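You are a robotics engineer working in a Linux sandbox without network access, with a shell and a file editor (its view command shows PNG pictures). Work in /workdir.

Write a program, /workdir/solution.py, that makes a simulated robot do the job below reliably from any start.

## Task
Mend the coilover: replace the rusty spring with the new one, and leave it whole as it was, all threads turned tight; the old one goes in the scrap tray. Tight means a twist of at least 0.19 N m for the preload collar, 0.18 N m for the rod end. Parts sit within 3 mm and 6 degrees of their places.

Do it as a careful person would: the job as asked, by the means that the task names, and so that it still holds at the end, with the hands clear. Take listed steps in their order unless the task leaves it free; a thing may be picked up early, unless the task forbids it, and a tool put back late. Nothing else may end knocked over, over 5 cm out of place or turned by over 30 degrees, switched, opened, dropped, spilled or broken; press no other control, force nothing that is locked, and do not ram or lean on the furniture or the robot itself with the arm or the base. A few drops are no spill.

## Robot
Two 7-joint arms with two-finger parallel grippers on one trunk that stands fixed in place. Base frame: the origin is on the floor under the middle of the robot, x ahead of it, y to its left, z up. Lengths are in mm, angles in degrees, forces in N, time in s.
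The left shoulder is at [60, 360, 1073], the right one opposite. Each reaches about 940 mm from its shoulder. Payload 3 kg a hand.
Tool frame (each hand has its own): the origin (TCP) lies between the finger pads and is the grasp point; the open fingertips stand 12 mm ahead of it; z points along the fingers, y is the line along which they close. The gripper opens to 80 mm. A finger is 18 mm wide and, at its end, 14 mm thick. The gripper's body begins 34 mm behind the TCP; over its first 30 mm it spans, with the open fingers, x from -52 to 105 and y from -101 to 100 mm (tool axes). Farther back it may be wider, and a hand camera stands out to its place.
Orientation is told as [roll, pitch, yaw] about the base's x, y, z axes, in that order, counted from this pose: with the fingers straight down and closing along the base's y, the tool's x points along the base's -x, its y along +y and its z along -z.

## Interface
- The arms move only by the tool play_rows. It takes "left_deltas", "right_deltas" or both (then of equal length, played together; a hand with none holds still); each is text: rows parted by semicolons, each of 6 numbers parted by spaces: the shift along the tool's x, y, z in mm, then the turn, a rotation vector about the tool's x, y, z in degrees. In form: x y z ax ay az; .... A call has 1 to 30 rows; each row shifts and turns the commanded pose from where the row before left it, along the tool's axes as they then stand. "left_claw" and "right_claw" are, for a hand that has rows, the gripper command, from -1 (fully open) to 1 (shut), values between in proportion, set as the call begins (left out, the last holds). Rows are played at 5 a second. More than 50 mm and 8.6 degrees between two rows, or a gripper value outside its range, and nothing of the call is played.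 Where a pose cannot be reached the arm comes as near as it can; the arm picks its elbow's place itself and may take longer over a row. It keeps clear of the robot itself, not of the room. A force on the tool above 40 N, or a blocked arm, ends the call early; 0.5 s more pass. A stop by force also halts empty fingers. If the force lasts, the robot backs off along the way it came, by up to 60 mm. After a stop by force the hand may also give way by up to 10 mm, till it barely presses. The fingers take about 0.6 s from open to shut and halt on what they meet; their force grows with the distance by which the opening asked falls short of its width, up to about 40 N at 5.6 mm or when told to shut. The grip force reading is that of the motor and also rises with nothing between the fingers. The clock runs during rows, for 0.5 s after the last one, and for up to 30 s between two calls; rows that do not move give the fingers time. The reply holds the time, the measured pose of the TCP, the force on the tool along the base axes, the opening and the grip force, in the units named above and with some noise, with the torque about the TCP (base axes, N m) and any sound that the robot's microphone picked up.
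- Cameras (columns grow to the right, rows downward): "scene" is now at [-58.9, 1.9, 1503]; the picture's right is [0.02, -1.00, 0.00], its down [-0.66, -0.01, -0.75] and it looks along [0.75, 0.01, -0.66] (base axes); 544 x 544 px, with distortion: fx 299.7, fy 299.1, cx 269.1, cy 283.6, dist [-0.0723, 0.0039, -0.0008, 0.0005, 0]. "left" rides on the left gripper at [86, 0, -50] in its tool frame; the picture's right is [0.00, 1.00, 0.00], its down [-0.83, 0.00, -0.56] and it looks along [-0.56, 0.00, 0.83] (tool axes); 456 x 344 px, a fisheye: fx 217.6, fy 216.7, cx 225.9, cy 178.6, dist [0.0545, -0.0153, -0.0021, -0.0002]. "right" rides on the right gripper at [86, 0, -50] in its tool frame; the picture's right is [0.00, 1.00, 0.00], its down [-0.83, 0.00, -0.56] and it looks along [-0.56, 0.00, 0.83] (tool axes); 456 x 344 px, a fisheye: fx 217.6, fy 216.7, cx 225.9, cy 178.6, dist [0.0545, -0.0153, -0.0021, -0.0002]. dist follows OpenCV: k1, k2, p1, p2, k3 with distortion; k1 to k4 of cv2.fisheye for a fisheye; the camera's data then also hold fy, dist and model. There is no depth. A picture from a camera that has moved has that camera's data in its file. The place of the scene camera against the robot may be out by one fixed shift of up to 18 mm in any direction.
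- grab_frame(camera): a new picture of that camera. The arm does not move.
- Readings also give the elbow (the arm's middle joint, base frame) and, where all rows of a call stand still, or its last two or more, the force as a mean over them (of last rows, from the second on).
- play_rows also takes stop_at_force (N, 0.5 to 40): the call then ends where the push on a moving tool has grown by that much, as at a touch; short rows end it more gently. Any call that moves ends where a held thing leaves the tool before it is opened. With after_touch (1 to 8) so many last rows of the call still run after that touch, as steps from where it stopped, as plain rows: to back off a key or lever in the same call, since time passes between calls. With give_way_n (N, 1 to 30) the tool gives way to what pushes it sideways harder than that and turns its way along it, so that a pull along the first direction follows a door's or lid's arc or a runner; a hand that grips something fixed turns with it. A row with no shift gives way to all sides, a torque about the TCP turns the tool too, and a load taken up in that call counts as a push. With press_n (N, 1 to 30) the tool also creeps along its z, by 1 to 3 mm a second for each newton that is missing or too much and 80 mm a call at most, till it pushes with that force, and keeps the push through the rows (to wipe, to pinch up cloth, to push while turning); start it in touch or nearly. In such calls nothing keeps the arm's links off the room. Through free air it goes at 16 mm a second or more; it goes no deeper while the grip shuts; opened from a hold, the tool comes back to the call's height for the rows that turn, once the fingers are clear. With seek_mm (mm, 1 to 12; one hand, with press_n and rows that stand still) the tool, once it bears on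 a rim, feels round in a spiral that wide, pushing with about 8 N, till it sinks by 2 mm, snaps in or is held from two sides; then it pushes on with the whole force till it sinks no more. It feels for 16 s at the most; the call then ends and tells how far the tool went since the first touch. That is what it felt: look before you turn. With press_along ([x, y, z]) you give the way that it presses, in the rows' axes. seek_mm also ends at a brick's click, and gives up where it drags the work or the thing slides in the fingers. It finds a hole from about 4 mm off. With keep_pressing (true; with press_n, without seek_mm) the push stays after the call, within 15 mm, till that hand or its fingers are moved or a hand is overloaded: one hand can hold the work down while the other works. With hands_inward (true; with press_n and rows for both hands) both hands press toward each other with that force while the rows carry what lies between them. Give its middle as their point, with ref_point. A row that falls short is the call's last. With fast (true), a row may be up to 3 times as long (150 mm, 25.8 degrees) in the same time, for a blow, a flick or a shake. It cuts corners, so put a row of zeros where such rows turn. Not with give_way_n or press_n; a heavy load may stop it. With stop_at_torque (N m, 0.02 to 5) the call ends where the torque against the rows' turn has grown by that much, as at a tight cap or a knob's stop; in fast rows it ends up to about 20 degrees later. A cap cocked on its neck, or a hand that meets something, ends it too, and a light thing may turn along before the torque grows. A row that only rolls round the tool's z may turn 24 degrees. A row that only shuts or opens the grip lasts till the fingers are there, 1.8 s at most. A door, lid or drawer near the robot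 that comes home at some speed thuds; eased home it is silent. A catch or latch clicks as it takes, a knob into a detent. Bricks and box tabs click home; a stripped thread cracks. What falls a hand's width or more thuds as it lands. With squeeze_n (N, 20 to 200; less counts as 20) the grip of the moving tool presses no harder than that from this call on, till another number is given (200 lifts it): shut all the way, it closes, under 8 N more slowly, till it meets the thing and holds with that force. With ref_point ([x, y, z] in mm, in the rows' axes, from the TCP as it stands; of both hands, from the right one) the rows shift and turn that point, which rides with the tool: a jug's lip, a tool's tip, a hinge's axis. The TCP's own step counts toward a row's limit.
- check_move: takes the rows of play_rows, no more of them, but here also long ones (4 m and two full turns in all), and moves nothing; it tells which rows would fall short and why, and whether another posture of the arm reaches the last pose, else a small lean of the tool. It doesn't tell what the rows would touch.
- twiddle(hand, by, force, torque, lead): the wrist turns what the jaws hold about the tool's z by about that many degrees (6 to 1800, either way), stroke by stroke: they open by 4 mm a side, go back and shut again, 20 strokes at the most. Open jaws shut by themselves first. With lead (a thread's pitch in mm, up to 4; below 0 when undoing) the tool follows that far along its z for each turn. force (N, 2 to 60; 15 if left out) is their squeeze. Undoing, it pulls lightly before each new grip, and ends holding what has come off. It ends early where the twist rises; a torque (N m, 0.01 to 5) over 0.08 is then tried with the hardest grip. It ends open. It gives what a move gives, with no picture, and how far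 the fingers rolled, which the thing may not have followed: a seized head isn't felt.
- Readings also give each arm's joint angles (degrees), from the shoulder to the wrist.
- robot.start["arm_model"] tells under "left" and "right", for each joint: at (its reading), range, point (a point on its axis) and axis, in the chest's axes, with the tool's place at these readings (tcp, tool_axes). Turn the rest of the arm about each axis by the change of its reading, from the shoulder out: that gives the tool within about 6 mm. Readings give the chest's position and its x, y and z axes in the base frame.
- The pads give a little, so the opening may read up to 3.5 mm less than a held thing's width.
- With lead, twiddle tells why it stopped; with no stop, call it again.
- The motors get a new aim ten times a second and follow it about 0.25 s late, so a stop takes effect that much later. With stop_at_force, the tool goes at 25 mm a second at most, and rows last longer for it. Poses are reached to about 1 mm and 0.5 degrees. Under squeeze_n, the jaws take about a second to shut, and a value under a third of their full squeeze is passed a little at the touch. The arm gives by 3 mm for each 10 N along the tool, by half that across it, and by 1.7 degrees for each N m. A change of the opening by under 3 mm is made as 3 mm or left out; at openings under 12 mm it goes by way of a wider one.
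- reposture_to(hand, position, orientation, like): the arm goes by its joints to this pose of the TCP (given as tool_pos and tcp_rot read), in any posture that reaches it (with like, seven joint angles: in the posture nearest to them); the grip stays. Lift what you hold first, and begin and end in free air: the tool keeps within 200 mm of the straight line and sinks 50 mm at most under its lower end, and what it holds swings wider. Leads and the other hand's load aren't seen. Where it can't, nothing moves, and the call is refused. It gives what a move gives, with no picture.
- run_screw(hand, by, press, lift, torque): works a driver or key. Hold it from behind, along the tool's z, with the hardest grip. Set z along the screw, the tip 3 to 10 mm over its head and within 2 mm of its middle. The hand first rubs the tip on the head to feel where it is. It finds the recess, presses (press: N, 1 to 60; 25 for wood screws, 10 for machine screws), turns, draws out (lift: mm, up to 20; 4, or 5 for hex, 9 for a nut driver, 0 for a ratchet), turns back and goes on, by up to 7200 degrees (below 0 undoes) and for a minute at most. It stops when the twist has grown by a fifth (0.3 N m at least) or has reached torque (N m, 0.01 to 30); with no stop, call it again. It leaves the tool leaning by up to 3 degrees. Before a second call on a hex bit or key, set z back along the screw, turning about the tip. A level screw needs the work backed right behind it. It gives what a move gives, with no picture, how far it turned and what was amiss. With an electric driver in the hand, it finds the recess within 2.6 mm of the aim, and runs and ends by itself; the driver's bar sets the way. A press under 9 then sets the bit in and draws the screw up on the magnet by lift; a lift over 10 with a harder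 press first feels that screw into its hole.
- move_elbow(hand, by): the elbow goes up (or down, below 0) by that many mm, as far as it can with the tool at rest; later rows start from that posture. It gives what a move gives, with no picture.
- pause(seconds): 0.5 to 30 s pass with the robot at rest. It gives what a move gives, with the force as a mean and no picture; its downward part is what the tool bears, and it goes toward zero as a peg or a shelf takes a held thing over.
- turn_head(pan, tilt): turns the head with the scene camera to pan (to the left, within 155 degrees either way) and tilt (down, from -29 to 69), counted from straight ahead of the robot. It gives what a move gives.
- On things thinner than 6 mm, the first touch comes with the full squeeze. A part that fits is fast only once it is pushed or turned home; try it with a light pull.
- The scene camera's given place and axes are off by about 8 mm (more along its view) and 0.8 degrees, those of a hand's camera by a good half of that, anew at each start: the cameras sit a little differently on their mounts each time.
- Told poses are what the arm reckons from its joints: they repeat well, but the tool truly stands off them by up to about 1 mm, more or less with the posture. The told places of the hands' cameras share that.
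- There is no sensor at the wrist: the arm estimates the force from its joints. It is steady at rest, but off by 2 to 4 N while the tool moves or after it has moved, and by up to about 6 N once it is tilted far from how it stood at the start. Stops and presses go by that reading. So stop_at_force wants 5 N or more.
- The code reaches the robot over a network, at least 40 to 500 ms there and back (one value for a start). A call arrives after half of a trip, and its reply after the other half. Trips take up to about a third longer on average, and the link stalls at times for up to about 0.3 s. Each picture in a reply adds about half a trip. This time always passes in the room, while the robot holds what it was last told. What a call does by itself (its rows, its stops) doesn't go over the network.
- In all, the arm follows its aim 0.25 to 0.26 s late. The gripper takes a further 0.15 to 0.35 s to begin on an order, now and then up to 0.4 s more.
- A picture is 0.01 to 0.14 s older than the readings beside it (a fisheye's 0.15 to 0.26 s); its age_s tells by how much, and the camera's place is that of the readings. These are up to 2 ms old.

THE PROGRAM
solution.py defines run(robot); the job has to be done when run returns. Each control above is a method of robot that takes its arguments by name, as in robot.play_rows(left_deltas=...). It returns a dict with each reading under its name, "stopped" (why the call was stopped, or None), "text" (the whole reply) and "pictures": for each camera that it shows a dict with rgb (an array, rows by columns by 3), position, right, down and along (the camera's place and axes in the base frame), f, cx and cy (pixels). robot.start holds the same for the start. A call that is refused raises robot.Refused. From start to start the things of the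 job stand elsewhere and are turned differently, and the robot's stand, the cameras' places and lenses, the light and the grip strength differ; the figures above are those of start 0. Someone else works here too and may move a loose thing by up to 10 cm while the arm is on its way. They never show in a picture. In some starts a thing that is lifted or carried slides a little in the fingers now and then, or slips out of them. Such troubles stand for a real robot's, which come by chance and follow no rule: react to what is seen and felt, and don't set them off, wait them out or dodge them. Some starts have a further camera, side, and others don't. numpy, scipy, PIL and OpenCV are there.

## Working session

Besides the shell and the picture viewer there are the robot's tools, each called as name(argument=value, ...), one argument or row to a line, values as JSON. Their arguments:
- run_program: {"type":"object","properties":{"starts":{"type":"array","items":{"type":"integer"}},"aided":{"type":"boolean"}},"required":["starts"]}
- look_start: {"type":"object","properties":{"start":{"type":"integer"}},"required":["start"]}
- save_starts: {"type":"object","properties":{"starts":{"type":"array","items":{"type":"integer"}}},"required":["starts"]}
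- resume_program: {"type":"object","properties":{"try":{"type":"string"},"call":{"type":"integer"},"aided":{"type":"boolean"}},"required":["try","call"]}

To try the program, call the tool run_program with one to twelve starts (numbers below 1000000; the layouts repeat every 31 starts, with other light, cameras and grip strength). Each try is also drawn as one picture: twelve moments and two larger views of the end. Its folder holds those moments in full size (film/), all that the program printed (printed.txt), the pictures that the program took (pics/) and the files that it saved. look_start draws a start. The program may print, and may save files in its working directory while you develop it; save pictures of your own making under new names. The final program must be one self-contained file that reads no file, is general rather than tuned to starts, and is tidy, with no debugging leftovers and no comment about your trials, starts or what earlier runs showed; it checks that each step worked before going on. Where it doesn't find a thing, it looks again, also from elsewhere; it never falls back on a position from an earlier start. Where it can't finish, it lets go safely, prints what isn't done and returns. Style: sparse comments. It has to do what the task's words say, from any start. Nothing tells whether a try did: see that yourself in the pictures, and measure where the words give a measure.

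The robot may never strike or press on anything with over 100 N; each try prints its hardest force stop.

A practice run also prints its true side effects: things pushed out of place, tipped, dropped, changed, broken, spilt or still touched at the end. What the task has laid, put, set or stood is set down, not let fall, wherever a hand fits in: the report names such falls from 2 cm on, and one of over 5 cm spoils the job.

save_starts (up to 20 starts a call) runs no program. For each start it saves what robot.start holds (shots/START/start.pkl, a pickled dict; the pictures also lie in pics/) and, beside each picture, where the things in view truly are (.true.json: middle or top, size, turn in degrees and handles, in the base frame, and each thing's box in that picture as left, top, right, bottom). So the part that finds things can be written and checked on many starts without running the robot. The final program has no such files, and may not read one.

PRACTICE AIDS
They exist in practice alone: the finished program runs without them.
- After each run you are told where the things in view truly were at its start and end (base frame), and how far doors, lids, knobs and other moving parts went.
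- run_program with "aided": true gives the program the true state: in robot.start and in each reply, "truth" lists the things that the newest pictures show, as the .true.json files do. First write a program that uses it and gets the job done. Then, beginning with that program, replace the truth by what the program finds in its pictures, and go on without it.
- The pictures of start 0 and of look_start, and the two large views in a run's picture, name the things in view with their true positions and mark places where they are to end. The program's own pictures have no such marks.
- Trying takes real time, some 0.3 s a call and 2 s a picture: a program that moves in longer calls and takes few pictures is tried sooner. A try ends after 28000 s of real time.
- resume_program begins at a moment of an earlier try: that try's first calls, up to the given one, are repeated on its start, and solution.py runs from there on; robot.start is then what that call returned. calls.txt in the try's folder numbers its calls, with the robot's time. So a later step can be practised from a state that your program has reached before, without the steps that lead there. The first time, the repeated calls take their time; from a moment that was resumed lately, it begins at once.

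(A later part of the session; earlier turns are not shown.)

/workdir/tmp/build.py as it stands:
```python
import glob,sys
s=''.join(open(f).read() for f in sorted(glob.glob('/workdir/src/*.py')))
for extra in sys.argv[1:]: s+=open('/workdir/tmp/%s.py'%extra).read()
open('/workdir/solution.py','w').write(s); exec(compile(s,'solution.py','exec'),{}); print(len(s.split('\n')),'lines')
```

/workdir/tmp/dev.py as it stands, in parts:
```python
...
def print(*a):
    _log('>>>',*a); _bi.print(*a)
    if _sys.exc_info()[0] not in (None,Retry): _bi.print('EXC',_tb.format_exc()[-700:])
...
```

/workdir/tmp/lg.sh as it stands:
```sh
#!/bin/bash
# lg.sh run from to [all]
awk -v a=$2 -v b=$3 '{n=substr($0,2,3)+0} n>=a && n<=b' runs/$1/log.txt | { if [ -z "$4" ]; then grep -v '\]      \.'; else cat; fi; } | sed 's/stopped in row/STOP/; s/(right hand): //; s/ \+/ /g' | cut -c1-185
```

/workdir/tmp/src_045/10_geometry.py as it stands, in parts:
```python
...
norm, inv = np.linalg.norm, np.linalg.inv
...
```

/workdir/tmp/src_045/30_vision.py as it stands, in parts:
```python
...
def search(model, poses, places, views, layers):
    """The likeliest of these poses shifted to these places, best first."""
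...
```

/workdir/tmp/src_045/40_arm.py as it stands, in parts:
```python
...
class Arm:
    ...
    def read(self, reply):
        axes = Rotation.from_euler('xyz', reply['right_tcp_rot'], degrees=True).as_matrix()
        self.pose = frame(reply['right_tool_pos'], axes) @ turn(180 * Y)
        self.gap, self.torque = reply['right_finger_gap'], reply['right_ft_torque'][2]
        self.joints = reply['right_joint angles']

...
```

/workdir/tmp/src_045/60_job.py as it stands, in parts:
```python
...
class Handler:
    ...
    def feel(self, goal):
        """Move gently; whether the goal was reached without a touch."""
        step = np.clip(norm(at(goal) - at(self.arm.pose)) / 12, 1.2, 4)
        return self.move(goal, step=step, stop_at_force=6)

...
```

run_program(
  starts=[124,127,130,133],
)

```text
start 124: the program ran to its end; ended at 549 s after 358 calls; force stops 0; side effects: none; picture: runs/046_start124/film.png
truly, at the start (base frame, mm): damper middle [808.0, -130.0, 850.0], turned -90.0 degrees; bump stop middle [808.0, -130.0, 893.0], turned -90.0 degrees; spring middle [689.0, -189.0, 793.0], turned 127.0 degrees; top spring seat middle [808.0, -130.0, 929.0], turned -90.0 degrees; preload collar middle [808.0, -130.0, 810.0], turned -90.0 degrees; rod end middle [808.0, -130.0, 960.0], turned -90.0 degrees; rusty spring middle [808.0, -130.0, 872.0], turned -90.0 degrees; scrap top [822.0, 85.0, 744.0], turned -90.0 degrees
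truly, at the end (base frame, mm): damper middle [808.0, -130.0, 850.0], turned -93.0 degrees; spring guide middle [808.0, -130.0, 822.0], turned -93.0 degrees; bump stop middle [808.0, -130.0, 894.0], turned -92.0 degrees; spring middle [807.0, -130.0, 872.0], turned 118.0 degrees; top spring seat middle [808.0, -130.0, 929.0], turned -113.0 degrees; preload collar middle [808.0, -130.0, 810.0], turned -93.0 degrees; rod end middle [808.0, -130.0, 960.0], turned -92.0 degrees; rusty spring middle [812.0, 64.0, 797.0], turned -77.0 degrees; scrap top [822.0, 85.0, 744.0], turned -90.0 degrees
Held up: the spring seat slipped out of the fingers.
Held up: the spring seat slipped out of the fingers.
The coilover is mended.

start 127: the program ran to its end; ended at 482 s after 310 calls; force stops 0; side effects: none; picture: runs/046_start127/film.png
truly, at the start (base frame, mm): damper middle [808.0, -130.0, 850.0], turned -90.0 degrees; spring guide middle [808.0, -130.0, 822.0], turned -89.0 degrees; bump stop middle [808.0, -130.0, 893.0], turned -90.0 degrees; spring middle [680.0, -213.0, 793.0], turned -76.0 degrees; top spring seat middle [808.0, -130.0, 929.0], turned -90.0 degrees; preload collar middle [808.0, -130.0, 810.0], turned -90.0 degrees; rod end middle [808.0, -130.0, 960.0], turned -90.0 degrees; rusty spring middle [808.0, -130.0, 872.0], turned -90.0 degrees; scrap top [822.0, 85.0, 744.0], turned -90.0 degrees
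truly, at the end (base frame, mm): damper middle [808.0, -130.0, 850.0], turned -93.0 degrees; spring guide middle [808.0, -130.0, 822.0], turned -94.0 degrees; bump stop middle [808.0, -130.0, 894.0], turned -101.0 degrees; spring middle [808.0, -130.0, 872.0], turned -65.0 degrees; top spring seat middle [808.0, -130.0, 929.0], turned -92.0 degrees; preload collar middle [808.0, -130.0, 810.0], turned -93.0 degrees; rod end middle [808.0, -130.0, 960.0], turned -92.0 degrees; rusty spring middle [814.0, 62.0, 797.0], turned -78.0 degrees; scrap top [822.0, 85.0, 744.0], turned -90.0 degrees
The coilover is mended.

start 130: the program ran to its end; ended at 493 s after 307 calls; force stops 1, the hardest at 40 N; side effects: none; picture: runs/046_start130/film.png
truly, at the start (base frame, mm): damper middle [808.0, -180.0, 850.0], turned -90.0 degrees; spring guide middle [808.0, -180.0, 822.0], turned -89.0 degrees; bump stop middle [808.0, -180.0, 893.0], turned -90.0 degrees; spring middle [922.0, -318.0, 793.0], turned 36.0 degrees; top spring seat middle [808.0, -180.0, 929.0], turned -90.0 degrees; preload collar middle [808.0, -180.0, 810.0], turned -90.0 degrees; rod end middle [808.0, -180.0, 960.0], turned -90.0 degrees; rusty spring middle [808.0, -180.0, 872.0], turned -90.0 degrees; scrap top [822.0, 35.0, 744.0], turned -90.0 degrees
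truly, at the end (base frame, mm): damper middle [808.0, -180.0, 850.0], turned -93.0 degrees; bump stop middle [808.0, -180.0, 894.0], turned -98.0 degrees; spring middle [808.0, -180.0, 872.0], turned 48.0 degrees; top spring seat middle [808.0, -181.0, 929.0], turned -79.0 degrees; preload collar middle [808.0, -180.0, 810.0], turned -93.0 degrees; rod end middle [808.0, -180.0, 960.0], turned -93.0 degrees; rusty spring middle [812.0, 13.0, 797.0], turned -167.0 degrees; scrap top [822.0, 35.0, 744.0], turned -90.0 degrees
The coilover is mended.

start 133: the program ran to its end; ended at 539 s after 309 calls; force stops 1, the hardest at 40 N; side effects: none; picture: runs/046_start133/film.png
truly, at the start (base frame, mm): damper middle [808.0, -130.0, 850.0], turned -90.0 degrees; spring guide middle [808.0, -130.0, 822.0], turned -89.0 degrees; bump stop middle [808.0, -130.0, 893.0], turned -90.0 degrees; spring middle [638.0, -201.0, 793.0], turned 82.0 degrees; top spring seat middle [808.0, -130.0, 929.0], turned -90.0 degrees; preload collar middle [808.0, -130.0, 810.0], turned -90.0 degrees; rod end middle [808.0, -130.0, 960.0], turned -90.0 degrees; rusty spring middle [808.0, -130.0, 872.0], turned -90.0 degrees; scrap top [822.0, 85.0, 744.0], turned -90.0 degrees
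truly, at the end (base frame, mm): damper middle [808.0, -130.0, 850.0], turned -93.0 degrees; spring guide middle [809.0, -130.0, 822.0], turned -91.0 degrees; bump stop middle [808.0, -130.0, 894.0], turned -92.0 degrees; spring middle [808.0, -130.0, 872.0], turned 73.0 degrees; top spring seat middle [808.0, -130.0, 929.0], turned -84.0 degrees; preload collar middle [808.0, -130.0, 810.0], turned -93.0 degrees; rod end middle [808.0, -130.0, 960.0], turned -92.0 degrees; rusty spring middle [812.0, 65.0, 797.0], turned -75.0 degrees; scrap top [822.0, 85.0, 744.0], turned -90.0 degrees
The coilover is mended.
```

```bash
cd /workdir; ls runs/046_start130 | head; for s in 130 133; do echo == $s; grep -n -i "40 N\|force" runs/046_start$s/calls.txt | cut -c1-260 | head -40; done
```

```text
calls.txt
film
film.png
pics
printed.txt
solution.py
== 130
== 133
```

```bash
cd /workdir && sed -n 1,12p runs/046_start130/calls.txt | cut -c1-200; cat runs/046_start130/printed.txt | cut -c1-200; grep -n -i stop runs/046_start130/calls.txt | head; cat tmp/dev.py
```

```text
1 2.6 s play_rows
2 2.7 s check_move
3 6.2 s play_rows
4 6.4 s grab_frame
5 6.6 s check_move
6 9.8 s play_rows
7 9.9 s grab_frame
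8 10.1 s check_move
9 13.4 s play_rows
10 13.5 s grab_frame
11 14.5 s check_move
12 18.1 s play_rows
The coilover is mended.

# ---- dev hooks
import pickle as _pk, sys as _sys, time as _time, traceback as _tb, builtins as _bi
np.set_printoptions(precision=1, suppress=True, linewidth=200)
_N={NEW:'spring',OLD:'rusty spring',SEAT:'top spring seat',END:'rod end',TRAY:'scrap tray'}
class _D: n=0; calls=0; t=0; truth={}; f=None; m=None; last=None
def _log(*a):
    if _D.f is None: _D.f=open('log.txt','w')
    _bi.print('[%3d %5.0f]'%(_D.calls,_D.t),*a,file=_D.f,flush=True)
def print(*a):
    _log('>>>',*a); _bi.print(*a)
    if _sys.exc_info()[0] not in (None,Retry): _bi.print('EXC',_tb.format_exc()[-700:])
def _ps(name,T):
    if T is None: return 'None'
    c=apply(T,MODELS[name].middle); s='%s yaw %.0f tilt %.0f'%(c,bearing(T[:,0]),tilt(T)); t=_D.truth.get(_N[name])
    return s+(' ERR %s (yaw %.0f tilt %d)'%(c-t['centre'],t['yaw'],t['tilt']) if t else '')
class _Robot:
    def __init__(s,r): s._r=r; s.start=r.start; s.Refused=r.Refused
    def __getattr__(s,k):
        def f(**kw):
            _D.calls+=1; r=getattr(s._r,k)(**kw); _D.t=r.get('time',_D.t)
            if k=='grab_frame': _D.raw=r.get('truth'); _D.truth={t['name']:t for t in r.get('truth') or []}
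            elif k=='check_move':
                if 'every row' not in r['text']: _log('   check:',r['text'][:170])
            else:
                _D.last=r
                ex=[l[:110] for l in r['text'].split('\n') if not l.startswith(('left_','right_','chest','head','time','right joints','left joints'))]
                _log('     .',r['right_tool_pos'],r['right_tcp_rot'],'F',r['right_contact_force'],'Tz',r['right_ft_torque'][2],'gap',r['right_finger_gap'],'q',np.rint(r['right_joint angles']).astype(int),*ex)
            return r
        return f
def _wrap(cls,name,after=None,before=None):
    f=getattr(cls,name)
    def g(self,*a,**k):
        if before: _log(name,before(self,*a))
        r=f(self,*a,**k)
        if after: _log('  ',name,after(self,r,*a))
        return r
    setattr(cls,name,g)
def _saved(s,v):
    _D.n+=1; fr=_sys._getframe(2); tag='%03d_%s'%(_D.n,fr.f_code.co_name)
    _pk.dump(dict(pic=v.picture,truth=_D.raw,p=at(s.pose),R=s.pose[:3,:3],gap=s.gap,trim=s.trim),open(tag+'.pkl','wb')); return tag
_wrap(Arm,'look',_saved)
_wrap(Bench,'on_axis',lambda s,r,n,*a:'%s q %.2f %s'%(n,r[1],_ps(n,r[0])))
_wrap(Bench,'on_bench',lambda s,r,n,*a:'%s q %.2f %s'%(n,r[1],_ps(n,r[0])))
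_wrap(Bench,'free_spot',lambda s,r,*a:r)
_m=Bench.match
def _match(s,n,T,v):
    r=_m(s,n,T,v)
    if _sys._getframe(1).f_code.co_name not in ('on_bench','<genexpr>'): _log('   match %s q %.2f %s'%(n,r[1],_ps(n,r[0])))
    return r
Bench.match=_match
_g=Handler.gauge
def _gauge(s,h,v,doubt=1):
    r=_g(s,h,v,doubt)
    if doubt==1: _log('   gauge q %.2f'%r[1],at(r[0]),'turn',turn_of(r[0]@inv(h)),_ps(s.held,v.tool@r[0]))
    return r
Handler.gauge=_gauge
_wrap(Handler,'has_slid',lambda s,r:'%s hold %s %s'%(r,at(s.hold),_ps(s.held,s.part)))
_wrap(Handler,'lower',lambda s,r,*a:'%.1f'%r)
_wrap(Handler,'close_on',before=lambda s,n,g:'%s grasp %s lean %.0f twist %.0f'%(n,at(g.pose),180-tilt(s.arm.pose),twist_of(s.arm.pose)))
_wrap(Mechanic,'recalibrate',lambda s,r:str(np.round(s.arm.trim,2).tolist()))
_wrap(Mechanic,'feel_height',lambda s,r:'%.1f'%r)
_wrap(Mechanic,'feel_twist',lambda s,r:'%.2f yaw %.0f h %.2f'%(r,s.yaw,s.height))
_wrap(Mechanic,'is_caught',lambda s,r:r)
_wrap(Mechanic,'guide_is_down',lambda s,r:(r,_D.truth.get('spring guide',{}).get('centre')))
_sd=Mechanic.spring_is_down
def _spring_is_down(s,before):
    a=np.average
    def avg(*x,**k): r=a(*x,**k); _log('   band change %.2f'%r); return r
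    np.average=avg
    try: r=_sd(s,before)
    finally: np.average=a
    _log('   spring_is_down',r,_D.truth.get('rusty spring',{}).get('centre')); return r
Mechanic.spring_is_down=_spring_is_down
def _state(m,tag):
    d={k:v for k,v in m.__dict__.items() if k not in('robot','arm','views','bench')}
    _pk.dump((d,m.bench and {k:(np.float32(v) if k in('cells','space') else v) for k,v in m.bench.__dict__.items()},m.arm.trim),open('state_%s.pk'%tag,'wb'))
_at=Mechanic.attempt
def _attempt(s,step):
    _D.m=s; _log('=====STEP',getattr(step,'__name__','')); _state(s,'%03d'%_D.calls); return _at(s,step)
Mechanic.attempt=_attempt
_run=run
def run(robot):
    try: _run(_Robot(robot))
    except Exception: print(_tb.format_exc()[-900:])
    _log('END cpu %.0f'%_time.process_time())
```

```bash
cd /workdir && python3 tmp/build.py dev
```

```text
1530 lines
```

run_program(
  starts=[130,133],
  aided=true,
)

```text
start 130: the program ran to its end; ended at 531 s after 339 calls; force stops 0; side effects: none; picture: runs/047_start130/film.png
truly, at the start (base frame, mm): damper middle [808.0, -180.0, 850.0], turned -90.0 degrees; spring guide middle [808.0, -180.0, 822.0], turned -89.0 degrees; bump stop middle [808.0, -180.0, 893.0], turned -90.0 degrees; spring middle [922.0, -318.0, 793.0], turned 36.0 degrees; top spring seat middle [808.0, -180.0, 929.0], turned -90.0 degrees; preload collar middle [808.0, -180.0, 810.0], turned -90.0 degrees; rod end middle [808.0, -180.0, 960.0], turned -90.0 degrees; rusty spring middle [808.0, -180.0, 872.0], turned -90.0 degrees; scrap top [822.0, 35.0, 744.0], turned -90.0 degrees
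truly, at the end (base frame, mm): damper middle [808.0, -180.0, 850.0], turned -93.0 degrees; bump stop middle [808.0, -180.0, 894.0], turned -93.0 degrees; spring middle [808.0, -181.0, 872.0], turned 40.0 degrees; top spring seat middle [808.0, -180.0, 929.0], turned -42.0 degrees; preload collar middle [808.0, -180.0, 810.0], turned -93.0 degrees; rod end middle [808.0, -180.0, 960.0], turned -93.0 degrees; rusty spring middle [810.0, 15.0, 797.0], turned -163.0 degrees; scrap top [822.0, 35.0, 744.0], turned -90.0 degrees
Held up: the spring seat slipped out of the fingers.
The coilover is mended.

start 133: the program ran to its end; ended at 550 s after 312 calls; force stops 0; side effects: none; picture: runs/047_start133/film.png
truly, at the start (base frame, mm): damper middle [808.0, -130.0, 850.0], turned -90.0 degrees; spring guide middle [808.0, -130.0, 822.0], turned -89.0 degrees; bump stop middle [808.0, -130.0, 893.0], turned -90.0 degrees; spring middle [638.0, -201.0, 793.0], turned 82.0 degrees; top spring seat middle [808.0, -130.0, 929.0], turned -90.0 degrees; preload collar middle [808.0, -130.0, 810.0], turned -90.0 degrees; rod end middle [808.0, -130.0, 960.0], turned -90.0 degrees; rusty spring middle [808.0, -130.0, 872.0], turned -90.0 degrees; scrap top [822.0, 85.0, 744.0], turned -90.0 degrees
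truly, at the end (base frame, mm): damper middle [808.0, -130.0, 850.0], turned -93.0 degrees; spring guide middle [808.0, -130.0, 822.0], turned -92.0 degrees; bump stop middle [808.0, -130.0, 894.0], turned -91.0 degrees; spring middle [808.0, -130.0, 872.0], turned 75.0 degrees; top spring seat middle [808.0, -130.0, 929.0], turned -69.0 degrees; preload collar middle [808.0, -130.0, 810.0], turned -93.0 degrees; rod end middle [808.0, -130.0, 960.0], turned -92.0 degrees; rusty spring middle [811.0, 64.0, 797.0], turned -78.0 degrees; scrap top [822.0, 85.0, 744.0], turned -90.0 degrees
The coilover is mended.
```

```bash
cd /workdir && cat > tmp/peak.py <<'E'
import re,glob,sys,numpy as np
for f in sorted(glob.glob('runs/04[3-9]_start*/log.txt')):
    L=open(f).read().split('\n'); step=''; out=[]
    for i,l in enumerate(L):
        if '=====STEP' in l: step=l.split('STEP')[1].strip()
        m=re.search(r'F \[([^\]]*)\]',l)
        if m:
            F=np.array([float(x) for x in m.group(1).split(',')])
            if np.linalg.norm(F)>float(sys.argv[1]): out.append('%s@%s:%.0f(z%s)'%(step[:9],l[1:4].strip(),np.linalg.norm(F),re.search(r'\. \[[^,]*,[^,]*, (\d+)',l).group(1)))
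    print(f[5:-8],' '.join(out))
E
python3 tmp/peak.py 17
```

```text
043_start100 
043_start102 
043_start105 
043_start108 
043_start95 
043_start98 
044_start101 
044_start102 
044_start106 
044_start33 
044_start77 
044_start94 
044_start96 
045_start96 
047_start130 
047_start133 
```

```bash
cd /workdir && python3 tmp/peak.py 9 | cut -c1-400; bash tmp/lg.sh 047_start133 20 40 all | cut -c1-220
```

```text
043_start100 
043_start102 
043_start105 
043_start108 refit_end@262:10(z980)
043_start95 
043_start98 
044_start101 
044_start102 refit_end@209:13(z998)
044_start106 
044_start33 
044_start77 
044_start94 
044_start96 
045_start96 
047_start130 
047_start133 
[ 21 37] . [807.7, -128.2, 1013.1] [-0.2, -0.2, -73.0] F [1.5, -0.3, 0.0] Tz 0.0 gap 80.0 q [15 54 5 44 -5 82 92]
[ 22 37] look 007_add_view
[ 22 37] recalibrate [1.64, -0.04, 6.94, -0.14, -0.01, -0.55]
[ 22 37] on_axis rod end q 0.49 [ 807.7 -129.5 956.9] yaw 89 tilt 0 ERR [-0.3 0.5 -3.1] (yaw -90 tilt 0)
[ 24 45] . [807.6, -129.9, 1011.3] [0.2, -0.2, 17.2] F [2.0, 1.1, 0.8] Tz -0.11 gap 0.0 q [ 9 54 16 47 -13 81 4]
[ 25 48] . [808.2, -129.2, 992.8] [-0.2, 0.1, 17.1] F [1.5, 0.3, 2.3] Tz 0.1 gap 0.0 q [ 10 54 16 48 -13 79 4] STOP 11 the force on the tool changed by as much as was asked; the command
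[ 26 49] . [808.0, -129.4, 1012.7] [-0.2, 0.1, 17.1] F [1.9, 0.7, 0.0] Tz -0.06 gap 0.0 q [ 10 54 16 45 -13 82 4]
[ 26 49] feel_height 2.1
[ 26 49] on_axis rod end q 0.46 [ 807.6 -129.6 958.7] yaw 89 tilt 0 ERR [-0.4 0.4 -1.3] (yaw -90 tilt 0)
[ 26 49] on_bench new spring q 0.62 [ 637.6 -200.7 791.7] yaw 63 tilt 0 ERR [-0.4 0.3 -1.3] (yaw 82 tilt 0)
[ 26 49] on_bench scrap tray q 0.48 [821.9 86.4 757.2] yaw 1 tilt 0 ERR [-0.1 1.4 -2.8] (yaw -90 tilt 0)
[ 26 49] =====STEP remove_end
[ 28 58] . [807.8, -129.8, 1012.8] [0.2, -0.2, 17.1] F [1.5, 1.0, 0.2] Tz -0.09 gap 0.0 q [ 10 54 16 46 -13 81 4]
[ 29 61] . [807.2, -129.6, 992.7] [0.2, -0.2, 17.1] F [0.9, -0.3, 2.4] Tz 0.04 gap 0.0 q [ 9 53 16 50 -13 78 4] STOP 12 the force on the tool changed by as much as was asked; the comman
[ 30 62] . [807.6, -129.5, 1013.0] [0.1, 0.3, 17.1] F [1.8, -0.6, 2.3] Tz -0.06 gap 0.0 q [ 10 54 16 44 -13 83 4]
[ 30 62] feel_height -0.1
[ 32 67] . [807.6, -129.7, 1008.3] [0.0, -0.1, -90.6] F [2.7, -0.8, 0.7] Tz -0.04 gap 40.0 q [ 17 53 0 46 0 81 108]
[ 33 67] look 008_confirm
[ 33 67] on_axis rod end q 0.49 [ 807.8 -129.3 959.2] yaw 89 tilt 0 ERR [-0.2 0.7 -0.8] (yaw -90 tilt 0)
[ 34 68] . [807.6, -129.8, 998.9] [0.0, -0.1, -90.5] F [1.4, 0.3, 1.4] Tz -0.03 gap 40.0 q [ 17 53 0 48 0 79 108]
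[ 35 72] . [807.5, -129.4, 969.3] [0.1, 0.4, -91.0] F [0.7, 0.6, 1.9] Tz 0.04 gap 40.0 q [ 17 53 0 53 0 74 108]
[ 36 74] . [807.5, -129.4, 969.4] [0.1, 0.4, -91.1] F [0.9, 0.8, 2.0] Tz -0.01 gap 11.0 q [ 17 53 0 53 0 74 108]
[ 37 77] . [807.4, -129.4, 970.7] [0.0, 0.2, -144.9] F [3.4, -0.3, 0.9] Tz 0.04 gap 11.0 q [ -3 59 41 51 -35 79 -186]
[ 38 79] . [807.4, -129.5, 969.6] [0.0, 0.2, -144.9] F [2.7, -0.5, 0.7] Tz 0.1 gap 40.0 q [ -3 59 41 51 -35 79 -186]
[ 39 81] . [807.7, -129.6, 970.3] [0.0, -0.2, 34.6] F [1.1, -1.3, 1.1] Tz -0.15 gap 40.0 q [ 8 54 18 52 -15 76 -12]
[ 40 82] . [807.8, -129.8, 970.1] [0.0, -0.2, 35.1] F [1.2, -1.8, 1.3] Tz -0.1 gap 11.0 q [ 8 54 18 52 -15 76 -13]
```

```bash
cd /workdir && grep -h -B6 -A3 -i "40 N\|overload\|too high\|exceed" runs/041_start71/log.txt runs/042_start73/log.txt | cut -c1-260 | head -40; for s in 130 133; do python3 - $s <<'E'
import sys
L=[l.split() for l in open('/workdir/runs/046_start%s/calls.txt'%sys.argv[1])]
t=0;o=[]
for n,tt,_,k in L:
    d=float(tt)-t;t=float(tt)
    o.append({'p':'%.1f'%d,'c':'c','g':'G%s'%n}.get(k[0],k))
print(' '.join(o))
E
done
```

```text
[175   279]      . [731.1, -309.8, 803.3] [0.0, 0.0, -0.1] F [0.9, 0.6, 1.0] Tz -0.02 gap 43.7 q [-3 43  8 97 -9 41 10]
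[176   282]      . [732.0, -310.3, 765.9] [0.0, 0.0, -0.1] F [0.4, 0.1, 0.2] Tz 0.09 gap 43.7 q [-3 47  8 96 -9 38 10]
[177   282]    look 040_confirm
[177   282]    match spring seat q 0.48 [ 731.2 -309.7  749.2] yaw -0 tilt 0 ERR [ 0.2 -0.7  0.2] (yaw -85 tilt 0)
[178   284]      . [731.2, -309.1, 766.1] [0.0, 0.0, -0.1] F [0.1, -0.5, 0.0] Tz 0.04 gap 43.7 q [-3 47  8 96 -9 38 10]
[179   285]      . [731.8, -310.0, 762.8] [0.0, 0.0, -0.2] F [0.0, 0.7, -0.5] Tz 0.07 gap 43.7 q [-3 48  8 95 -9 38 10] stopped in row 4 (right hand): the force on the tool changed by as much as was asked; the commanded pose now l
[180   286]      . [731.2, -310.2, 763.6] [-0.1, 0.1, -0.2] F [-0.8, 0.7, 0.7] Tz 0.02 gap 43.7 q [ -3  48   8  96 -10  38  10] stops so far: 1, the hardest at 40 N stopped in row 3 (right hand): the force on the tool passed its limit at 40 N (the readings are
[181   288]      . [731.7, -310.1, 762.8] [0.0, 0.0, -0.1] F [0.0, -0.7, 0.5] Tz 0.09 gap 26.9 q [-3 48  8 96 -9 38 10] stops so far: 1, the hardest at 40 N
[182   288]    look 041_close_on
[182   288]    gauge q 0.53 [ 0.3 -0.3 22.4] turn [-0.   0.1  0. ] [ 731.4 -310.4  749.9] yaw -0 tilt 0 ERR [-0.6 -0.4 -0.1] (yaw -84 tilt 0)
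[183   289]      . [731.1, -309.9, 787.2] [0.0, 0.0, -0.1] F [-1.1, 0.4, -0.2] Tz 0.01 gap 26.9 q [-3 45  8 97 -9 39 10] stops so far: 1, the hardest at 40 N
[185   296]      . [809.1, -131.2, 982.3] [0.0, 0.0, 14.9] F [-0.7, -0.2, -0.2] Tz 0.06 gap 26.9 q [ 11  54  12  50 -10  77   6] stops so far: 1, the hardest at 40 N
[186   296]    look 042_has_slid
[186   296]    gauge q 0.55 [ 0.3 -0.7 22.3] turn [-0.  -0.3 -0. ] [ 809.  -131.9  969.5] yaw 15 tilt 0 ERR [-1.  -0.9  0.5] (yaw -69 tilt 0)
[186   296]    has_slid False hold [ 0.5 -0.  23.6] [ 808.6 -131.3  968.2] yaw 15 tilt 0 ERR [-1.4 -0.3 -0.8] (yaw -69 tilt 0)
[187   298]      . [808.3, -131.7, 983.1] [0.0, 0.0, 15.4] F [-0.7, -0.4, -0.7] Tz 0.03 gap 26.9 q [ 11  54  13  50 -10  77   5] stops so far: 1, the hardest at 40 N
[188   300]      . [808.3, -131.3, 942.7] [0.0, 0.0, 14.8] F [-0.7, 0.0, 1.5] Tz 0.12 gap 26.9 q [ 10  55  12  54 -10  72   6] stops so far: 1, the hardest at 40 N stopped in row 12 (right hand): the force on the tool changed by as much as was asked; the comma
[188   300]    lower -0.9
[189   302]      . [808.3, -131.3, 942.7] [0.0, 0.0, 14.8] F [0.3, -0.2, 1.1] Tz 0.12 gap 44.1 q [ 10  55  12  54 -10  72   6] stops so far: 1, the hardest at 40 N
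[190   303]      . [808.2, -131.2, 982.2] [0.0, 0.0, 14.9] F [-0.4, 0.3, -0.5] Tz -0.01 gap 44.1 q [ 11  54  12  50 -10  77   6] stops so far: 1, the hardest at 40 N
[191   303]    look 043_confirm
[191   303]    on_axis spring seat q 0.39 [ 807.9 -132.1  929.6] yaw 13 tilt 0 ERR [-0.1 -1.1  0.6] (yaw -70 tilt 0)
[191   303] =====STEP refit_end
[193   306]      . [630.0, -30.7, 957.1] [0.1, 0.1, 30.1] F [0.2, -0.3, -0.7] Tz 0.11 gap 35.9 q [ 14  27  19 100 -10  55   6] stops so far: 1, the hardest at 40 N
[194   308]      . [630.7, -30.0, 811.4] [-0.2, -0.1, 30.0] F [-0.1, -0.6, -0.3] Tz 0.04 gap 35.9 q [ 17  41  15 101 -15  40   9] stops so far: 1, the hardest at 40 N
[194   308] close_on rod end grasp [ 0.   0.  31.5] lean 0 twist -43
[195   308]    look 044_confirm
[195   308]    match rod end q 0.44 [630.9 -29.7 761.1] yaw 33 tilt 0 ERR [ 0.9 -0.7  0.1] (yaw -150 tilt 0)
[196   309]      . [631.0, -29.3, 811.4] [-0.2, 0.0, 33.4] F [0.2, 0.6, 0.0] Tz 0.08 gap 35.9 q [ 16  41  15 101 -16  40   6] stops so far: 1, the hardest at 40 N
[197   312]      . [630.5, -30.0, 774.3] [0.3, 0.0, 33.5] F [-0.2, -0.1, 0.8] Tz 0.17 gap 35.9 q [ 17  45  14 100 -16  37   6] stops so far: 1, the hardest at 40 N
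[198   312]    look 045_confirm
[198   312]    match rod end q 0.28 [630.9 -28.8 761.1] yaw 36 tilt 0 ERR [0.9 0.2 0.1] (yaw -150 tilt 0)
[199   314]      . [631.2, -28.4, 774.0] [0.2, 0.0, 36.2] F [0.4, -0.6, -0.5] Tz 0.11 gap 35.9 q [ 16  46  15  99 -17  38   4] stops so far: 1, the hardest at 40 N
[200   315]      . [630.8, -28.7, 770.6] [-0.2, 0.1, 36.6] F [0.0, -0.7, -0.1] Tz 0.15 gap 35.9 q [ 17  46  14  99 -18  37   4] stops so far: 1, the hardest at 40 N
[201   316]      . [630.7, -28.6, 770.7] [-0.2, 0.1, 36.6] F [-0.2, -0.6, 0.2] Tz 0.13 gap 10.9 q [ 17  46  14  99 -18  37   4] stops so far: 1, the hardest at 40 N
[202   316]    look 046_close_on
[202   316]    gauge q 0.32 [ 0.6 -0.6 30.4] turn [ 0.   0.6 -0. ] [630.8 -29.4 761.7] yaw 37 tilt 1 ERR [ 0.8 -0.4  0.7] (yaw -143 tilt 1)
[203   318]      . [630.8, -29.2, 795.8] [-0.2, 0.1, 36.6] F [0.7, 0.2, -1.4] Tz -0.09 gap 10.9 q [ 16  43  15 100 -17  39   4] stops so far: 1, the hardest at 40 N
[205   325]      . [807.7, -132.3, 990.0] [0.0, -0.1, -7.9] F [-0.1, -0.8, -1.0] Tz 0.02 gap 10.9 q [13 53  8 50 -6 78 27] stops so far: 1, the hardest at 40 N
[206   325]    look 047_has_slid
2.6 c 3.5 G4 c 3.2 G7 c 3.3 G10 c 3.6 G13 c 5.9 G16 c 3.2 G19 c 5.5 G22 c 3.4 2.9 1.2 c 1.2 3.1 1.3 c 3.8 G33 1.5 3.6 1.2 3.4 1.3 2.2 1.6 2.2 1.3 2.2 1.2 2.2 1.3 2.2 1.2 2.2 1.3 2.2 1.4 2.2 1.3 2.2 1.2 2.3 1.2 2.2 1.4 2.3 1.2 2.2 1.4 2.3 1.2 2.4 1.2 2.2 1.3 2.3 1.2 2.3 1.2 2.2 1.4 2.3 1.3 2.2 1.2 0.8 2.3 G83 1.5 G85 G86 1.3 c 2.0 G90 4.4 G92 3.3 G94 1.4 1.6 c 5.6 G99 1.4 3.7 G102 1.6 2.2 1.3 G106 G107 1.4 1.5 G110 1.7 c 2.9 G114 7.3 G116 3.5 G118 1.4 1.6 c 5.0 G123 1.5 3.7 G126 1.5 1.4 1.7 G130 1.5 1.4 G133 3.7 c 5.4 G137 3.8 G139 G140 c 1.2 G143 3.1 G145 1.2 1.6 G148 c 4.4 G151 1.4 3.6 G154 1.6 1.6 1.8 G158 1.7 c 5.0 G162 6.9 0.8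 G165 2.6 3.6 1.2 1.7 G170 c 3.4 2.1 G174 1.4 3.7 G177 1.4 1.9 1.2 1.8 G182 1.8 c 6.6 1.4 G187 1.3 3.7 1.6 1.6 G192 c 2.4 2.0 G196 1.3 3.7 G199 1.4 1.4 1.2 G203 1.8 c 5.6 G207 G208 1.4 2.8 G211 1.0 2.4 G214 1.5 G216 1.3 1.2 1.6 c 4.1 2.5 1.3 c 2.8 G226 1.5 3.6 1.3 2.3 1.4 2.2 1.2 2.3 1.2 2.2 1.4 2.2 1.3 2.2 1.2 2.3 1.2 2.2 1.2 2.3 1.2 2.2 1.5 2.2 1.2 2.3 1.2 2.3 1.2 2.3 1.4 2.2 1.3 2.2 1.2 2.2 1.3 2.2 1.5 2.2 1.2 2.3 1.2 2.2 0.9 0.8 0.8 0.8 1.3 0.8 0.8 0.8 0.9 0.8 1.2 1.2 2.3 1.2 2.4 0.9 0.8 0.8 0.9 1.2 0.8 0.8 0.9 0.8 0.8 1.9 c 3.8 3.2 1.2 c 2.5 G303 1.0 1.6 c 3.0
2.7 c 3.6 G4 c 3.4 G7 c 3.4 G10 c 3.8 G13 c 5.9 G16 c 3.4 G19 c 5.6 G22 c 3.7 3.1 1.4 c 1.4 3.4 1.3 c 4.0 G33 1.7 3.8 1.4 3.6 1.4 2.4 1.4 2.5 1.3 2.7 1.4 2.6 1.4 2.3 1.4 2.5 1.4 2.4 1.4 2.4 1.3 2.4 1.4 2.4 1.4 2.6 1.3 2.4 1.5 2.4 1.4 2.3 1.4 2.4 1.4 2.4 1.4 2.4 1.3 2.4 1.4 2.4 1.4 2.2 1.4 2.3 1.5 2.7 G82 1.7 G84 G85 1.5 c 3.2 G89 4.3 G91 3.5 G93 1.6 1.8 c 5.8 G98 1.6 3.8 G101 1.8 2.3 1.6 G105 G106 1.7 1.6 G109 1.9 c 2.9 G113 5.8 G115 3.6 G117 1.6 1.7 c 4.6 G122 1.9 3.7 G125 2.1 1.8 2.0 G129 1.8 1.5 G132 4.0 c 2.2 G136 4.6 G138 c 1.4 G141 G142 c 1.5 G145 3.5 G147 1.5 1.8 G150 c 3.4 G153 1.6 3.8 G156 1.7 1.8 1.9 G160 1.9 c 5.4 G164 7.0 1.0 G167 1.6 3.4 1.4 1.7 G172 c 3.7 2.1 G176 1.6 3.8 G179 1.6 2.0 1.4 1.9 G184 2.0 c 6.8 1.4 G189 1.6 3.5 1.2 1.8 G194 c 2.4 2.1 G198 1.6 3.8 G201 1.8 1.8 1.4 G205 2.0 c 6.0 G209 G210 1.5 2.9 G213 1.2 2.6 G216 1.7 G218 1.5 1.4 1.7 c 4.2 2.7 1.4 c 2.9 G228 1.8 3.8 1.7 2.5 1.4 2.4 1.5 2.4 1.3 2.4 1.4 2.4 1.4 2.5 1.4 2.7 1.3 2.5 1.4 2.5 1.4 2.4 1.3 2.4 1.4 2.4 1.3 2.4 1.4 2.5 1.3 2.5 1.4 2.4 1.4 2.4 1.4 2.5 1.4 2.4 1.3 2.4 1.4 2.5 0.9 1.0 1.0 0.9 1.7 0.9 1.0 1.0 1.0 1.0 1.3 1.5 2.3 1.7 2.3 1.0 1.0 1.0 1.0 1.5 1.0 1.0 1.0 1.0 1.0 2.0 c 3.9 3.4 1.4 c 2.6 G305 1.2 1.6 c 3.4
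```

```bash
cd /workdir && cat > solution.py <<'E'
def run(robot):
    print([l[:200] for l in robot.start['text'].split('\n') if not l.startswith(('left_','chest','head'))])
E
```

```text
(no output)
```

resume_program(
  try="046_start130",
  call=166,
)

```text
start 130: the program ran to its end; ended at 279 s after 0 calls; force stops 0; side effects: co spring is still touched; picture: runs/048_start130/film.png
truly, at the start (base frame, mm): damper middle [808.0, -180.0, 850.0], turned -90.0 degrees; spring guide middle [808.0, -180.0, 822.0], turned -89.0 degrees; bump stop middle [808.0, -180.0, 893.0], turned -90.0 degrees; spring middle [922.0, -318.0, 793.0], turned 36.0 degrees; top spring seat middle [808.0, -180.0, 929.0], turned -90.0 degrees; preload collar middle [808.0, -180.0, 810.0], turned -90.0 degrees; rod end middle [808.0, -180.0, 960.0], turned -90.0 degrees; rusty spring middle [808.0, -180.0, 872.0], turned -90.0 degrees; scrap top [822.0, 35.0, 744.0], turned -90.0 degrees
truly, at the end (base frame, mm): damper middle [808.0, -180.0, 850.0], turned -88.0 degrees; spring guide middle [807.0, -180.0, 822.0], turned -86.0 degrees; bump stop middle [808.0, -180.0, 894.0], turned -88.0 degrees; spring middle [809.0, -180.0, 898.0], turned 54.0 degrees; top spring seat middle [702.0, -571.0, 749.0], turned -106.0 degrees; preload collar middle [808.0, -180.0, 810.0], turned -88.0 degrees; rod end middle [699.0, -359.0, 761.0], turned -30.0 degrees; rusty spring middle [812.0, 13.0, 797.0], turned -167.0 degrees; scrap top [822.0, 35.0, 744.0], turned -90.0 degrees; scrap tray middle [822.0, 35.0, 760.0], turned -90.0 degrees; peg board middle [793.0, -470.0, 749.0], turned -90.0 degrees; leaflet middle [1140.0, 83.0, 873.0], turned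 -97.0 degrees; damper rest middle [958.0, 193.0, 756.0], turned -90.0 degrees
['time: 279.3', 'right_tool_pos: [807.7, -181.3, 937.1]', 'right_tcp_rot: [0.2, -35.3, 16.4]', 'right_contact_force: [0.4, 0.3, -2.0]', 'right_mean force: [0.33, 0.38, -1.96]', 'right_ft_torque: [-0.16, 0.0, 0.11]', 'right_finger_gap: 52.4', 'right_finger_force: 40.5', 'right_joint angles: [11.5, 36.4, 2.5, 100.3, 4.5, 8.1, -7.7]', 'right_elbow: [308.0, -305.9, 1277.9]', "right joints allow a turn about the tool's z of: [160.0, -250.0]"]
```

resume_program(
  try="046_start133",
  call=171,
)

```text
start 133: the program ran to its end; ended at 310 s after 0 calls; force stops 0; side effects: none; picture: runs/049_start133/film.png
truly, at the start (base frame, mm): damper middle [808.0, -130.0, 850.0], turned -90.0 degrees; spring guide middle [808.0, -130.0, 822.0], turned -89.0 degrees; bump stop middle [808.0, -130.0, 893.0], turned -90.0 degrees; spring middle [638.0, -201.0, 793.0], turned 82.0 degrees; top spring seat middle [808.0, -130.0, 929.0], turned -90.0 degrees; preload collar middle [808.0, -130.0, 810.0], turned -90.0 degrees; rod end middle [808.0, -130.0, 960.0], turned -90.0 degrees; rusty spring middle [808.0, -130.0, 872.0], turned -90.0 degrees; scrap top [822.0, 85.0, 744.0], turned -90.0 degrees
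truly, at the end (base frame, mm): damper middle [808.0, -130.0, 850.0], turned -88.0 degrees; spring guide middle [809.0, -130.0, 822.0], turned -85.0 degrees; bump stop middle [808.0, -130.0, 894.0], turned -87.0 degrees; spring middle [808.0, -130.0, 872.0], turned 79.0 degrees; top spring seat middle [701.0, -520.0, 749.0], turned -107.0 degrees; preload collar middle [808.0, -130.0, 810.0], turned -88.0 degrees; rod end middle [742.0, -300.0, 761.0], turned -30.0 degrees; rusty spring middle [812.0, 65.0, 797.0], turned -75.0 degrees; scrap top [822.0, 85.0, 744.0], turned -90.0 degrees; scrap tray middle [822.0, 85.0, 760.0], turned -90.0 degrees; peg board middle [793.0, -420.0, 749.0], turned -90.0 degrees; leaflet middle [1176.0, 73.0, 873.0], turned -90.0 degrees; damper rest middle [958.0, 243.0, 756.0], turned -90.0 degrees
['time: 309.6', 'right_tool_pos: [808.5, -130.3, 949.2]', 'right_tcp_rot: [0.7, -35.2, 14.2]', 'right_contact_force: [2.0, -2.0, 1.8]', 'right_mean force: [1.93, -1.86, 1.67]', 'right_ft_torque: [0.03, 0.2, -0.02]', 'right_finger_gap: 79.8', 'right_finger_force: 0.1', 'right_joint angles: [-13.8, 44.6, 35.0, 91.7, -56.5, 21.4, 39.3]', 'right_elbow: [333.0, -378.8, 1250.9]', "right joints allow a turn about the tool's z of: [150.0, -250.0]"]
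```

resume_program(
  try="046_start130",
  call=179,
)

```text
start 130: the program ran to its end; ended at 301 s after 0 calls; force stops 1, the hardest at 40 N; side effects: co seat is still touched; picture: runs/050_start130/film.png
truly, at the start (base frame, mm): damper middle [808.0, -180.0, 850.0], turned -90.0 degrees; spring guide middle [808.0, -180.0, 822.0], turned -89.0 degrees; bump stop middle [808.0, -180.0, 893.0], turned -90.0 degrees; spring middle [922.0, -318.0, 793.0], turned 36.0 degrees; top spring seat middle [808.0, -180.0, 929.0], turned -90.0 degrees; preload collar middle [808.0, -180.0, 810.0], turned -90.0 degrees; rod end middle [808.0, -180.0, 960.0], turned -90.0 degrees; rusty spring middle [808.0, -180.0, 872.0], turned -90.0 degrees; scrap top [822.0, 35.0, 744.0], turned -90.0 degrees
truly, at the end (base frame, mm): damper middle [808.0, -180.0, 850.0], turned -88.0 degrees; spring guide middle [809.0, -181.0, 822.0], turned -85.0 degrees; bump stop middle [808.0, -180.0, 894.0], turned -88.0 degrees; spring middle [808.0, -180.0, 872.0], turned 54.0 degrees; top spring seat middle [702.0, -571.0, 750.0], turned -106.0 degrees; preload collar middle [808.0, -180.0, 810.0], turned -88.0 degrees; rod end middle [699.0, -359.0, 761.0], turned -30.0 degrees; rusty spring middle [812.0, 13.0, 797.0], turned -167.0 degrees; scrap top [822.0, 35.0, 744.0], turned -90.0 degrees; peg board middle [793.0, -470.0, 749.0], turned -90.0 degrees
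['time: 300.6', 'right_tool_pos: [701.3, -572.1, 762.4]', 'right_tcp_rot: [0.1, 0.2, -15.3]', 'right_contact_force: [0.8, 0.7, 2.1]', 'right_ft_torque: [-0.17, -0.02, 0.3]', 'right_finger_gap: 43.9', 'right_finger_force: 0.1', 'right_joint angles: [-12.0, 48.0, -6.9, 94.7, 8.6, 38.0, -8.2]', 'right_elbow: [341.2, -430.1, 1223.1]', "right joints allow a turn about the tool's z of: [150.0, -230.0]", 'stops so far: 1, the hardest at 40 N', 'stopped in row 7 (right hand): the force on the tool passed its limit at 40 N (the readings are from after the stop); the commanded pose is now the measured one']
```

resume_program(
  try="046_start133",
  call=181,
)

```text
start 133: the program ran to its end; ended at 326 s after 0 calls; force stops 1, the hardest at 40 N; side effects: co seat is still touched; picture: runs/051_start133/film.png
truly, at the start (base frame, mm): damper middle [808.0, -130.0, 850.0], turned -90.0 degrees; spring guide middle [808.0, -130.0, 822.0], turned -89.0 degrees; bump stop middle [808.0, -130.0, 893.0], turned -90.0 degrees; spring middle [638.0, -201.0, 793.0], turned 82.0 degrees; top spring seat middle [808.0, -130.0, 929.0], turned -90.0 degrees; preload collar middle [808.0, -130.0, 810.0], turned -90.0 degrees; rod end middle [808.0, -130.0, 960.0], turned -90.0 degrees; rusty spring middle [808.0, -130.0, 872.0], turned -90.0 degrees; scrap top [822.0, 85.0, 744.0], turned -90.0 degrees
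truly, at the end (base frame, mm): damper middle [808.0, -130.0, 850.0], turned -88.0 degrees; spring guide middle [809.0, -130.0, 822.0], turned -85.0 degrees; spring middle [808.0, -130.0, 872.0], turned 79.0 degrees; top spring seat middle [701.0, -520.0, 749.0], turned -107.0 degrees; preload collar middle [808.0, -130.0, 810.0], turned -88.0 degrees; rod end middle [742.0, -300.0, 761.0], turned -30.0 degrees; rusty spring middle [812.0, 65.0, 797.0], turned -75.0 degrees; scrap top [822.0, 85.0, 744.0], turned -90.0 degrees; peg board middle [793.0, -420.0, 749.0], turned -90.0 degrees
['time: 326.0', 'right_tool_pos: [701.1, -518.3, 762.0]', 'right_tcp_rot: [-0.1, -0.1, -15.0]', 'right_contact_force: [0.6, 0.1, 0.9]', 'right_ft_torque: [-0.01, 0.07, 0.0]', 'right_finger_gap: 43.8', 'right_finger_force: 0.1', 'right_joint angles: [-43.0, 52.4, 32.2, 97.1, -39.2, 42.1, 24.1]', 'right_elbow: [304.1, -528.1, 1210.1]', "right joints allow a turn about the tool's z of: [150.0, -240.0]", 'stops so far: 1, the hardest at 40 N', 'stopped in row 7 (right hand): the force on the tool passed its limit at 40 N (the readings are from after the stop); the commanded pose is now the measured one']
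```

```bash
cd /workdir; cat > solution.py <<'E'
import re
def run(robot):
    z0=robot.start['right_tool_pos'][2]
    for step in (2,1.2,0.6):
        out=[]
        for k in range(8):
            n=int(7/step)
            r=robot.play_rows(right_deltas='; '.join(['0 0 %.2f 0 0 0'%step]*n+['0 0 0 0 0 0']*2),stop_at_force=6)
            out.append('%.1f%s'%(r['right_tool_pos'][2],'!' if 'passed its limit' in r['text'] else '' if r['stopped'] else '?'))
            robot.play_rows(right_deltas='0 0 %.2f 0 0 0; 0 0 0 0 0 0; 0 0 0 0 0 0'%(r['right_tool_pos'][2]-z0-0.15*k))
        print(step,*out)
E
```

```text
(no output)
```

resume_program(
  try="046_start130",
  call=178,
)

```text
start 130: the program ran to its end; ended at 380 s after 48 calls; force stops 2, the hardest at 40 N; side effects: none; picture: runs/052_start130/film.png
truly, at the start (base frame, mm): damper middle [808.0, -180.0, 850.0], turned -90.0 degrees; spring guide middle [808.0, -180.0, 822.0], turned -89.0 degrees; bump stop middle [808.0, -180.0, 893.0], turned -90.0 degrees; spring middle [922.0, -318.0, 793.0], turned 36.0 degrees; top spring seat middle [808.0, -180.0, 929.0], turned -90.0 degrees; preload collar middle [808.0, -180.0, 810.0], turned -90.0 degrees; rod end middle [808.0, -180.0, 960.0], turned -90.0 degrees; rusty spring middle [808.0, -180.0, 872.0], turned -90.0 degrees; scrap top [822.0, 35.0, 744.0], turned -90.0 degrees
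truly, at the end (base frame, mm): damper middle [808.0, -180.0, 850.0], turned -88.0 degrees; spring guide middle [809.0, -181.0, 822.0], turned -85.0 degrees; bump stop middle [808.0, -180.0, 894.0], turned -88.0 degrees; spring middle [808.0, -180.0, 872.0], turned 54.0 degrees; top spring seat middle [708.0, -571.0, 749.0], turned -106.0 degrees; preload collar middle [808.0, -180.0, 810.0], turned -88.0 degrees; rod end middle [699.0, -359.0, 761.0], turned -30.0 degrees; rusty spring middle [812.0, 13.0, 797.0], turned -167.0 degrees; scrap top [822.0, 35.0, 744.0], turned -90.0 degrees; peg board middle [793.0, -470.0, 749.0], turned -90.0 degrees
2 762.1? 762.2 762.3? 762.3 762.1 762.4? 762.1? 762.4
1.2 762.3? 762.4 762.2? 762.4! 762.3? 762.4! 762.4? 762.5
0.6 762.1? 763.0 762.7 762.4 762.3 762.3? 762.5 762.2
```

```bash
cd /workdir && sed -i 's|/ 12, 1.2, 4)|/ 12, 0.6, 4)|' src/60_job.py && grep -n "0.6, 4)" src/60_job.py && python3 tmp/build.py
```

```text
45:        step = np.clip(norm(at(goal) - at(self.arm.pose)) / 12, 0.6, 4)
1444 lines
```

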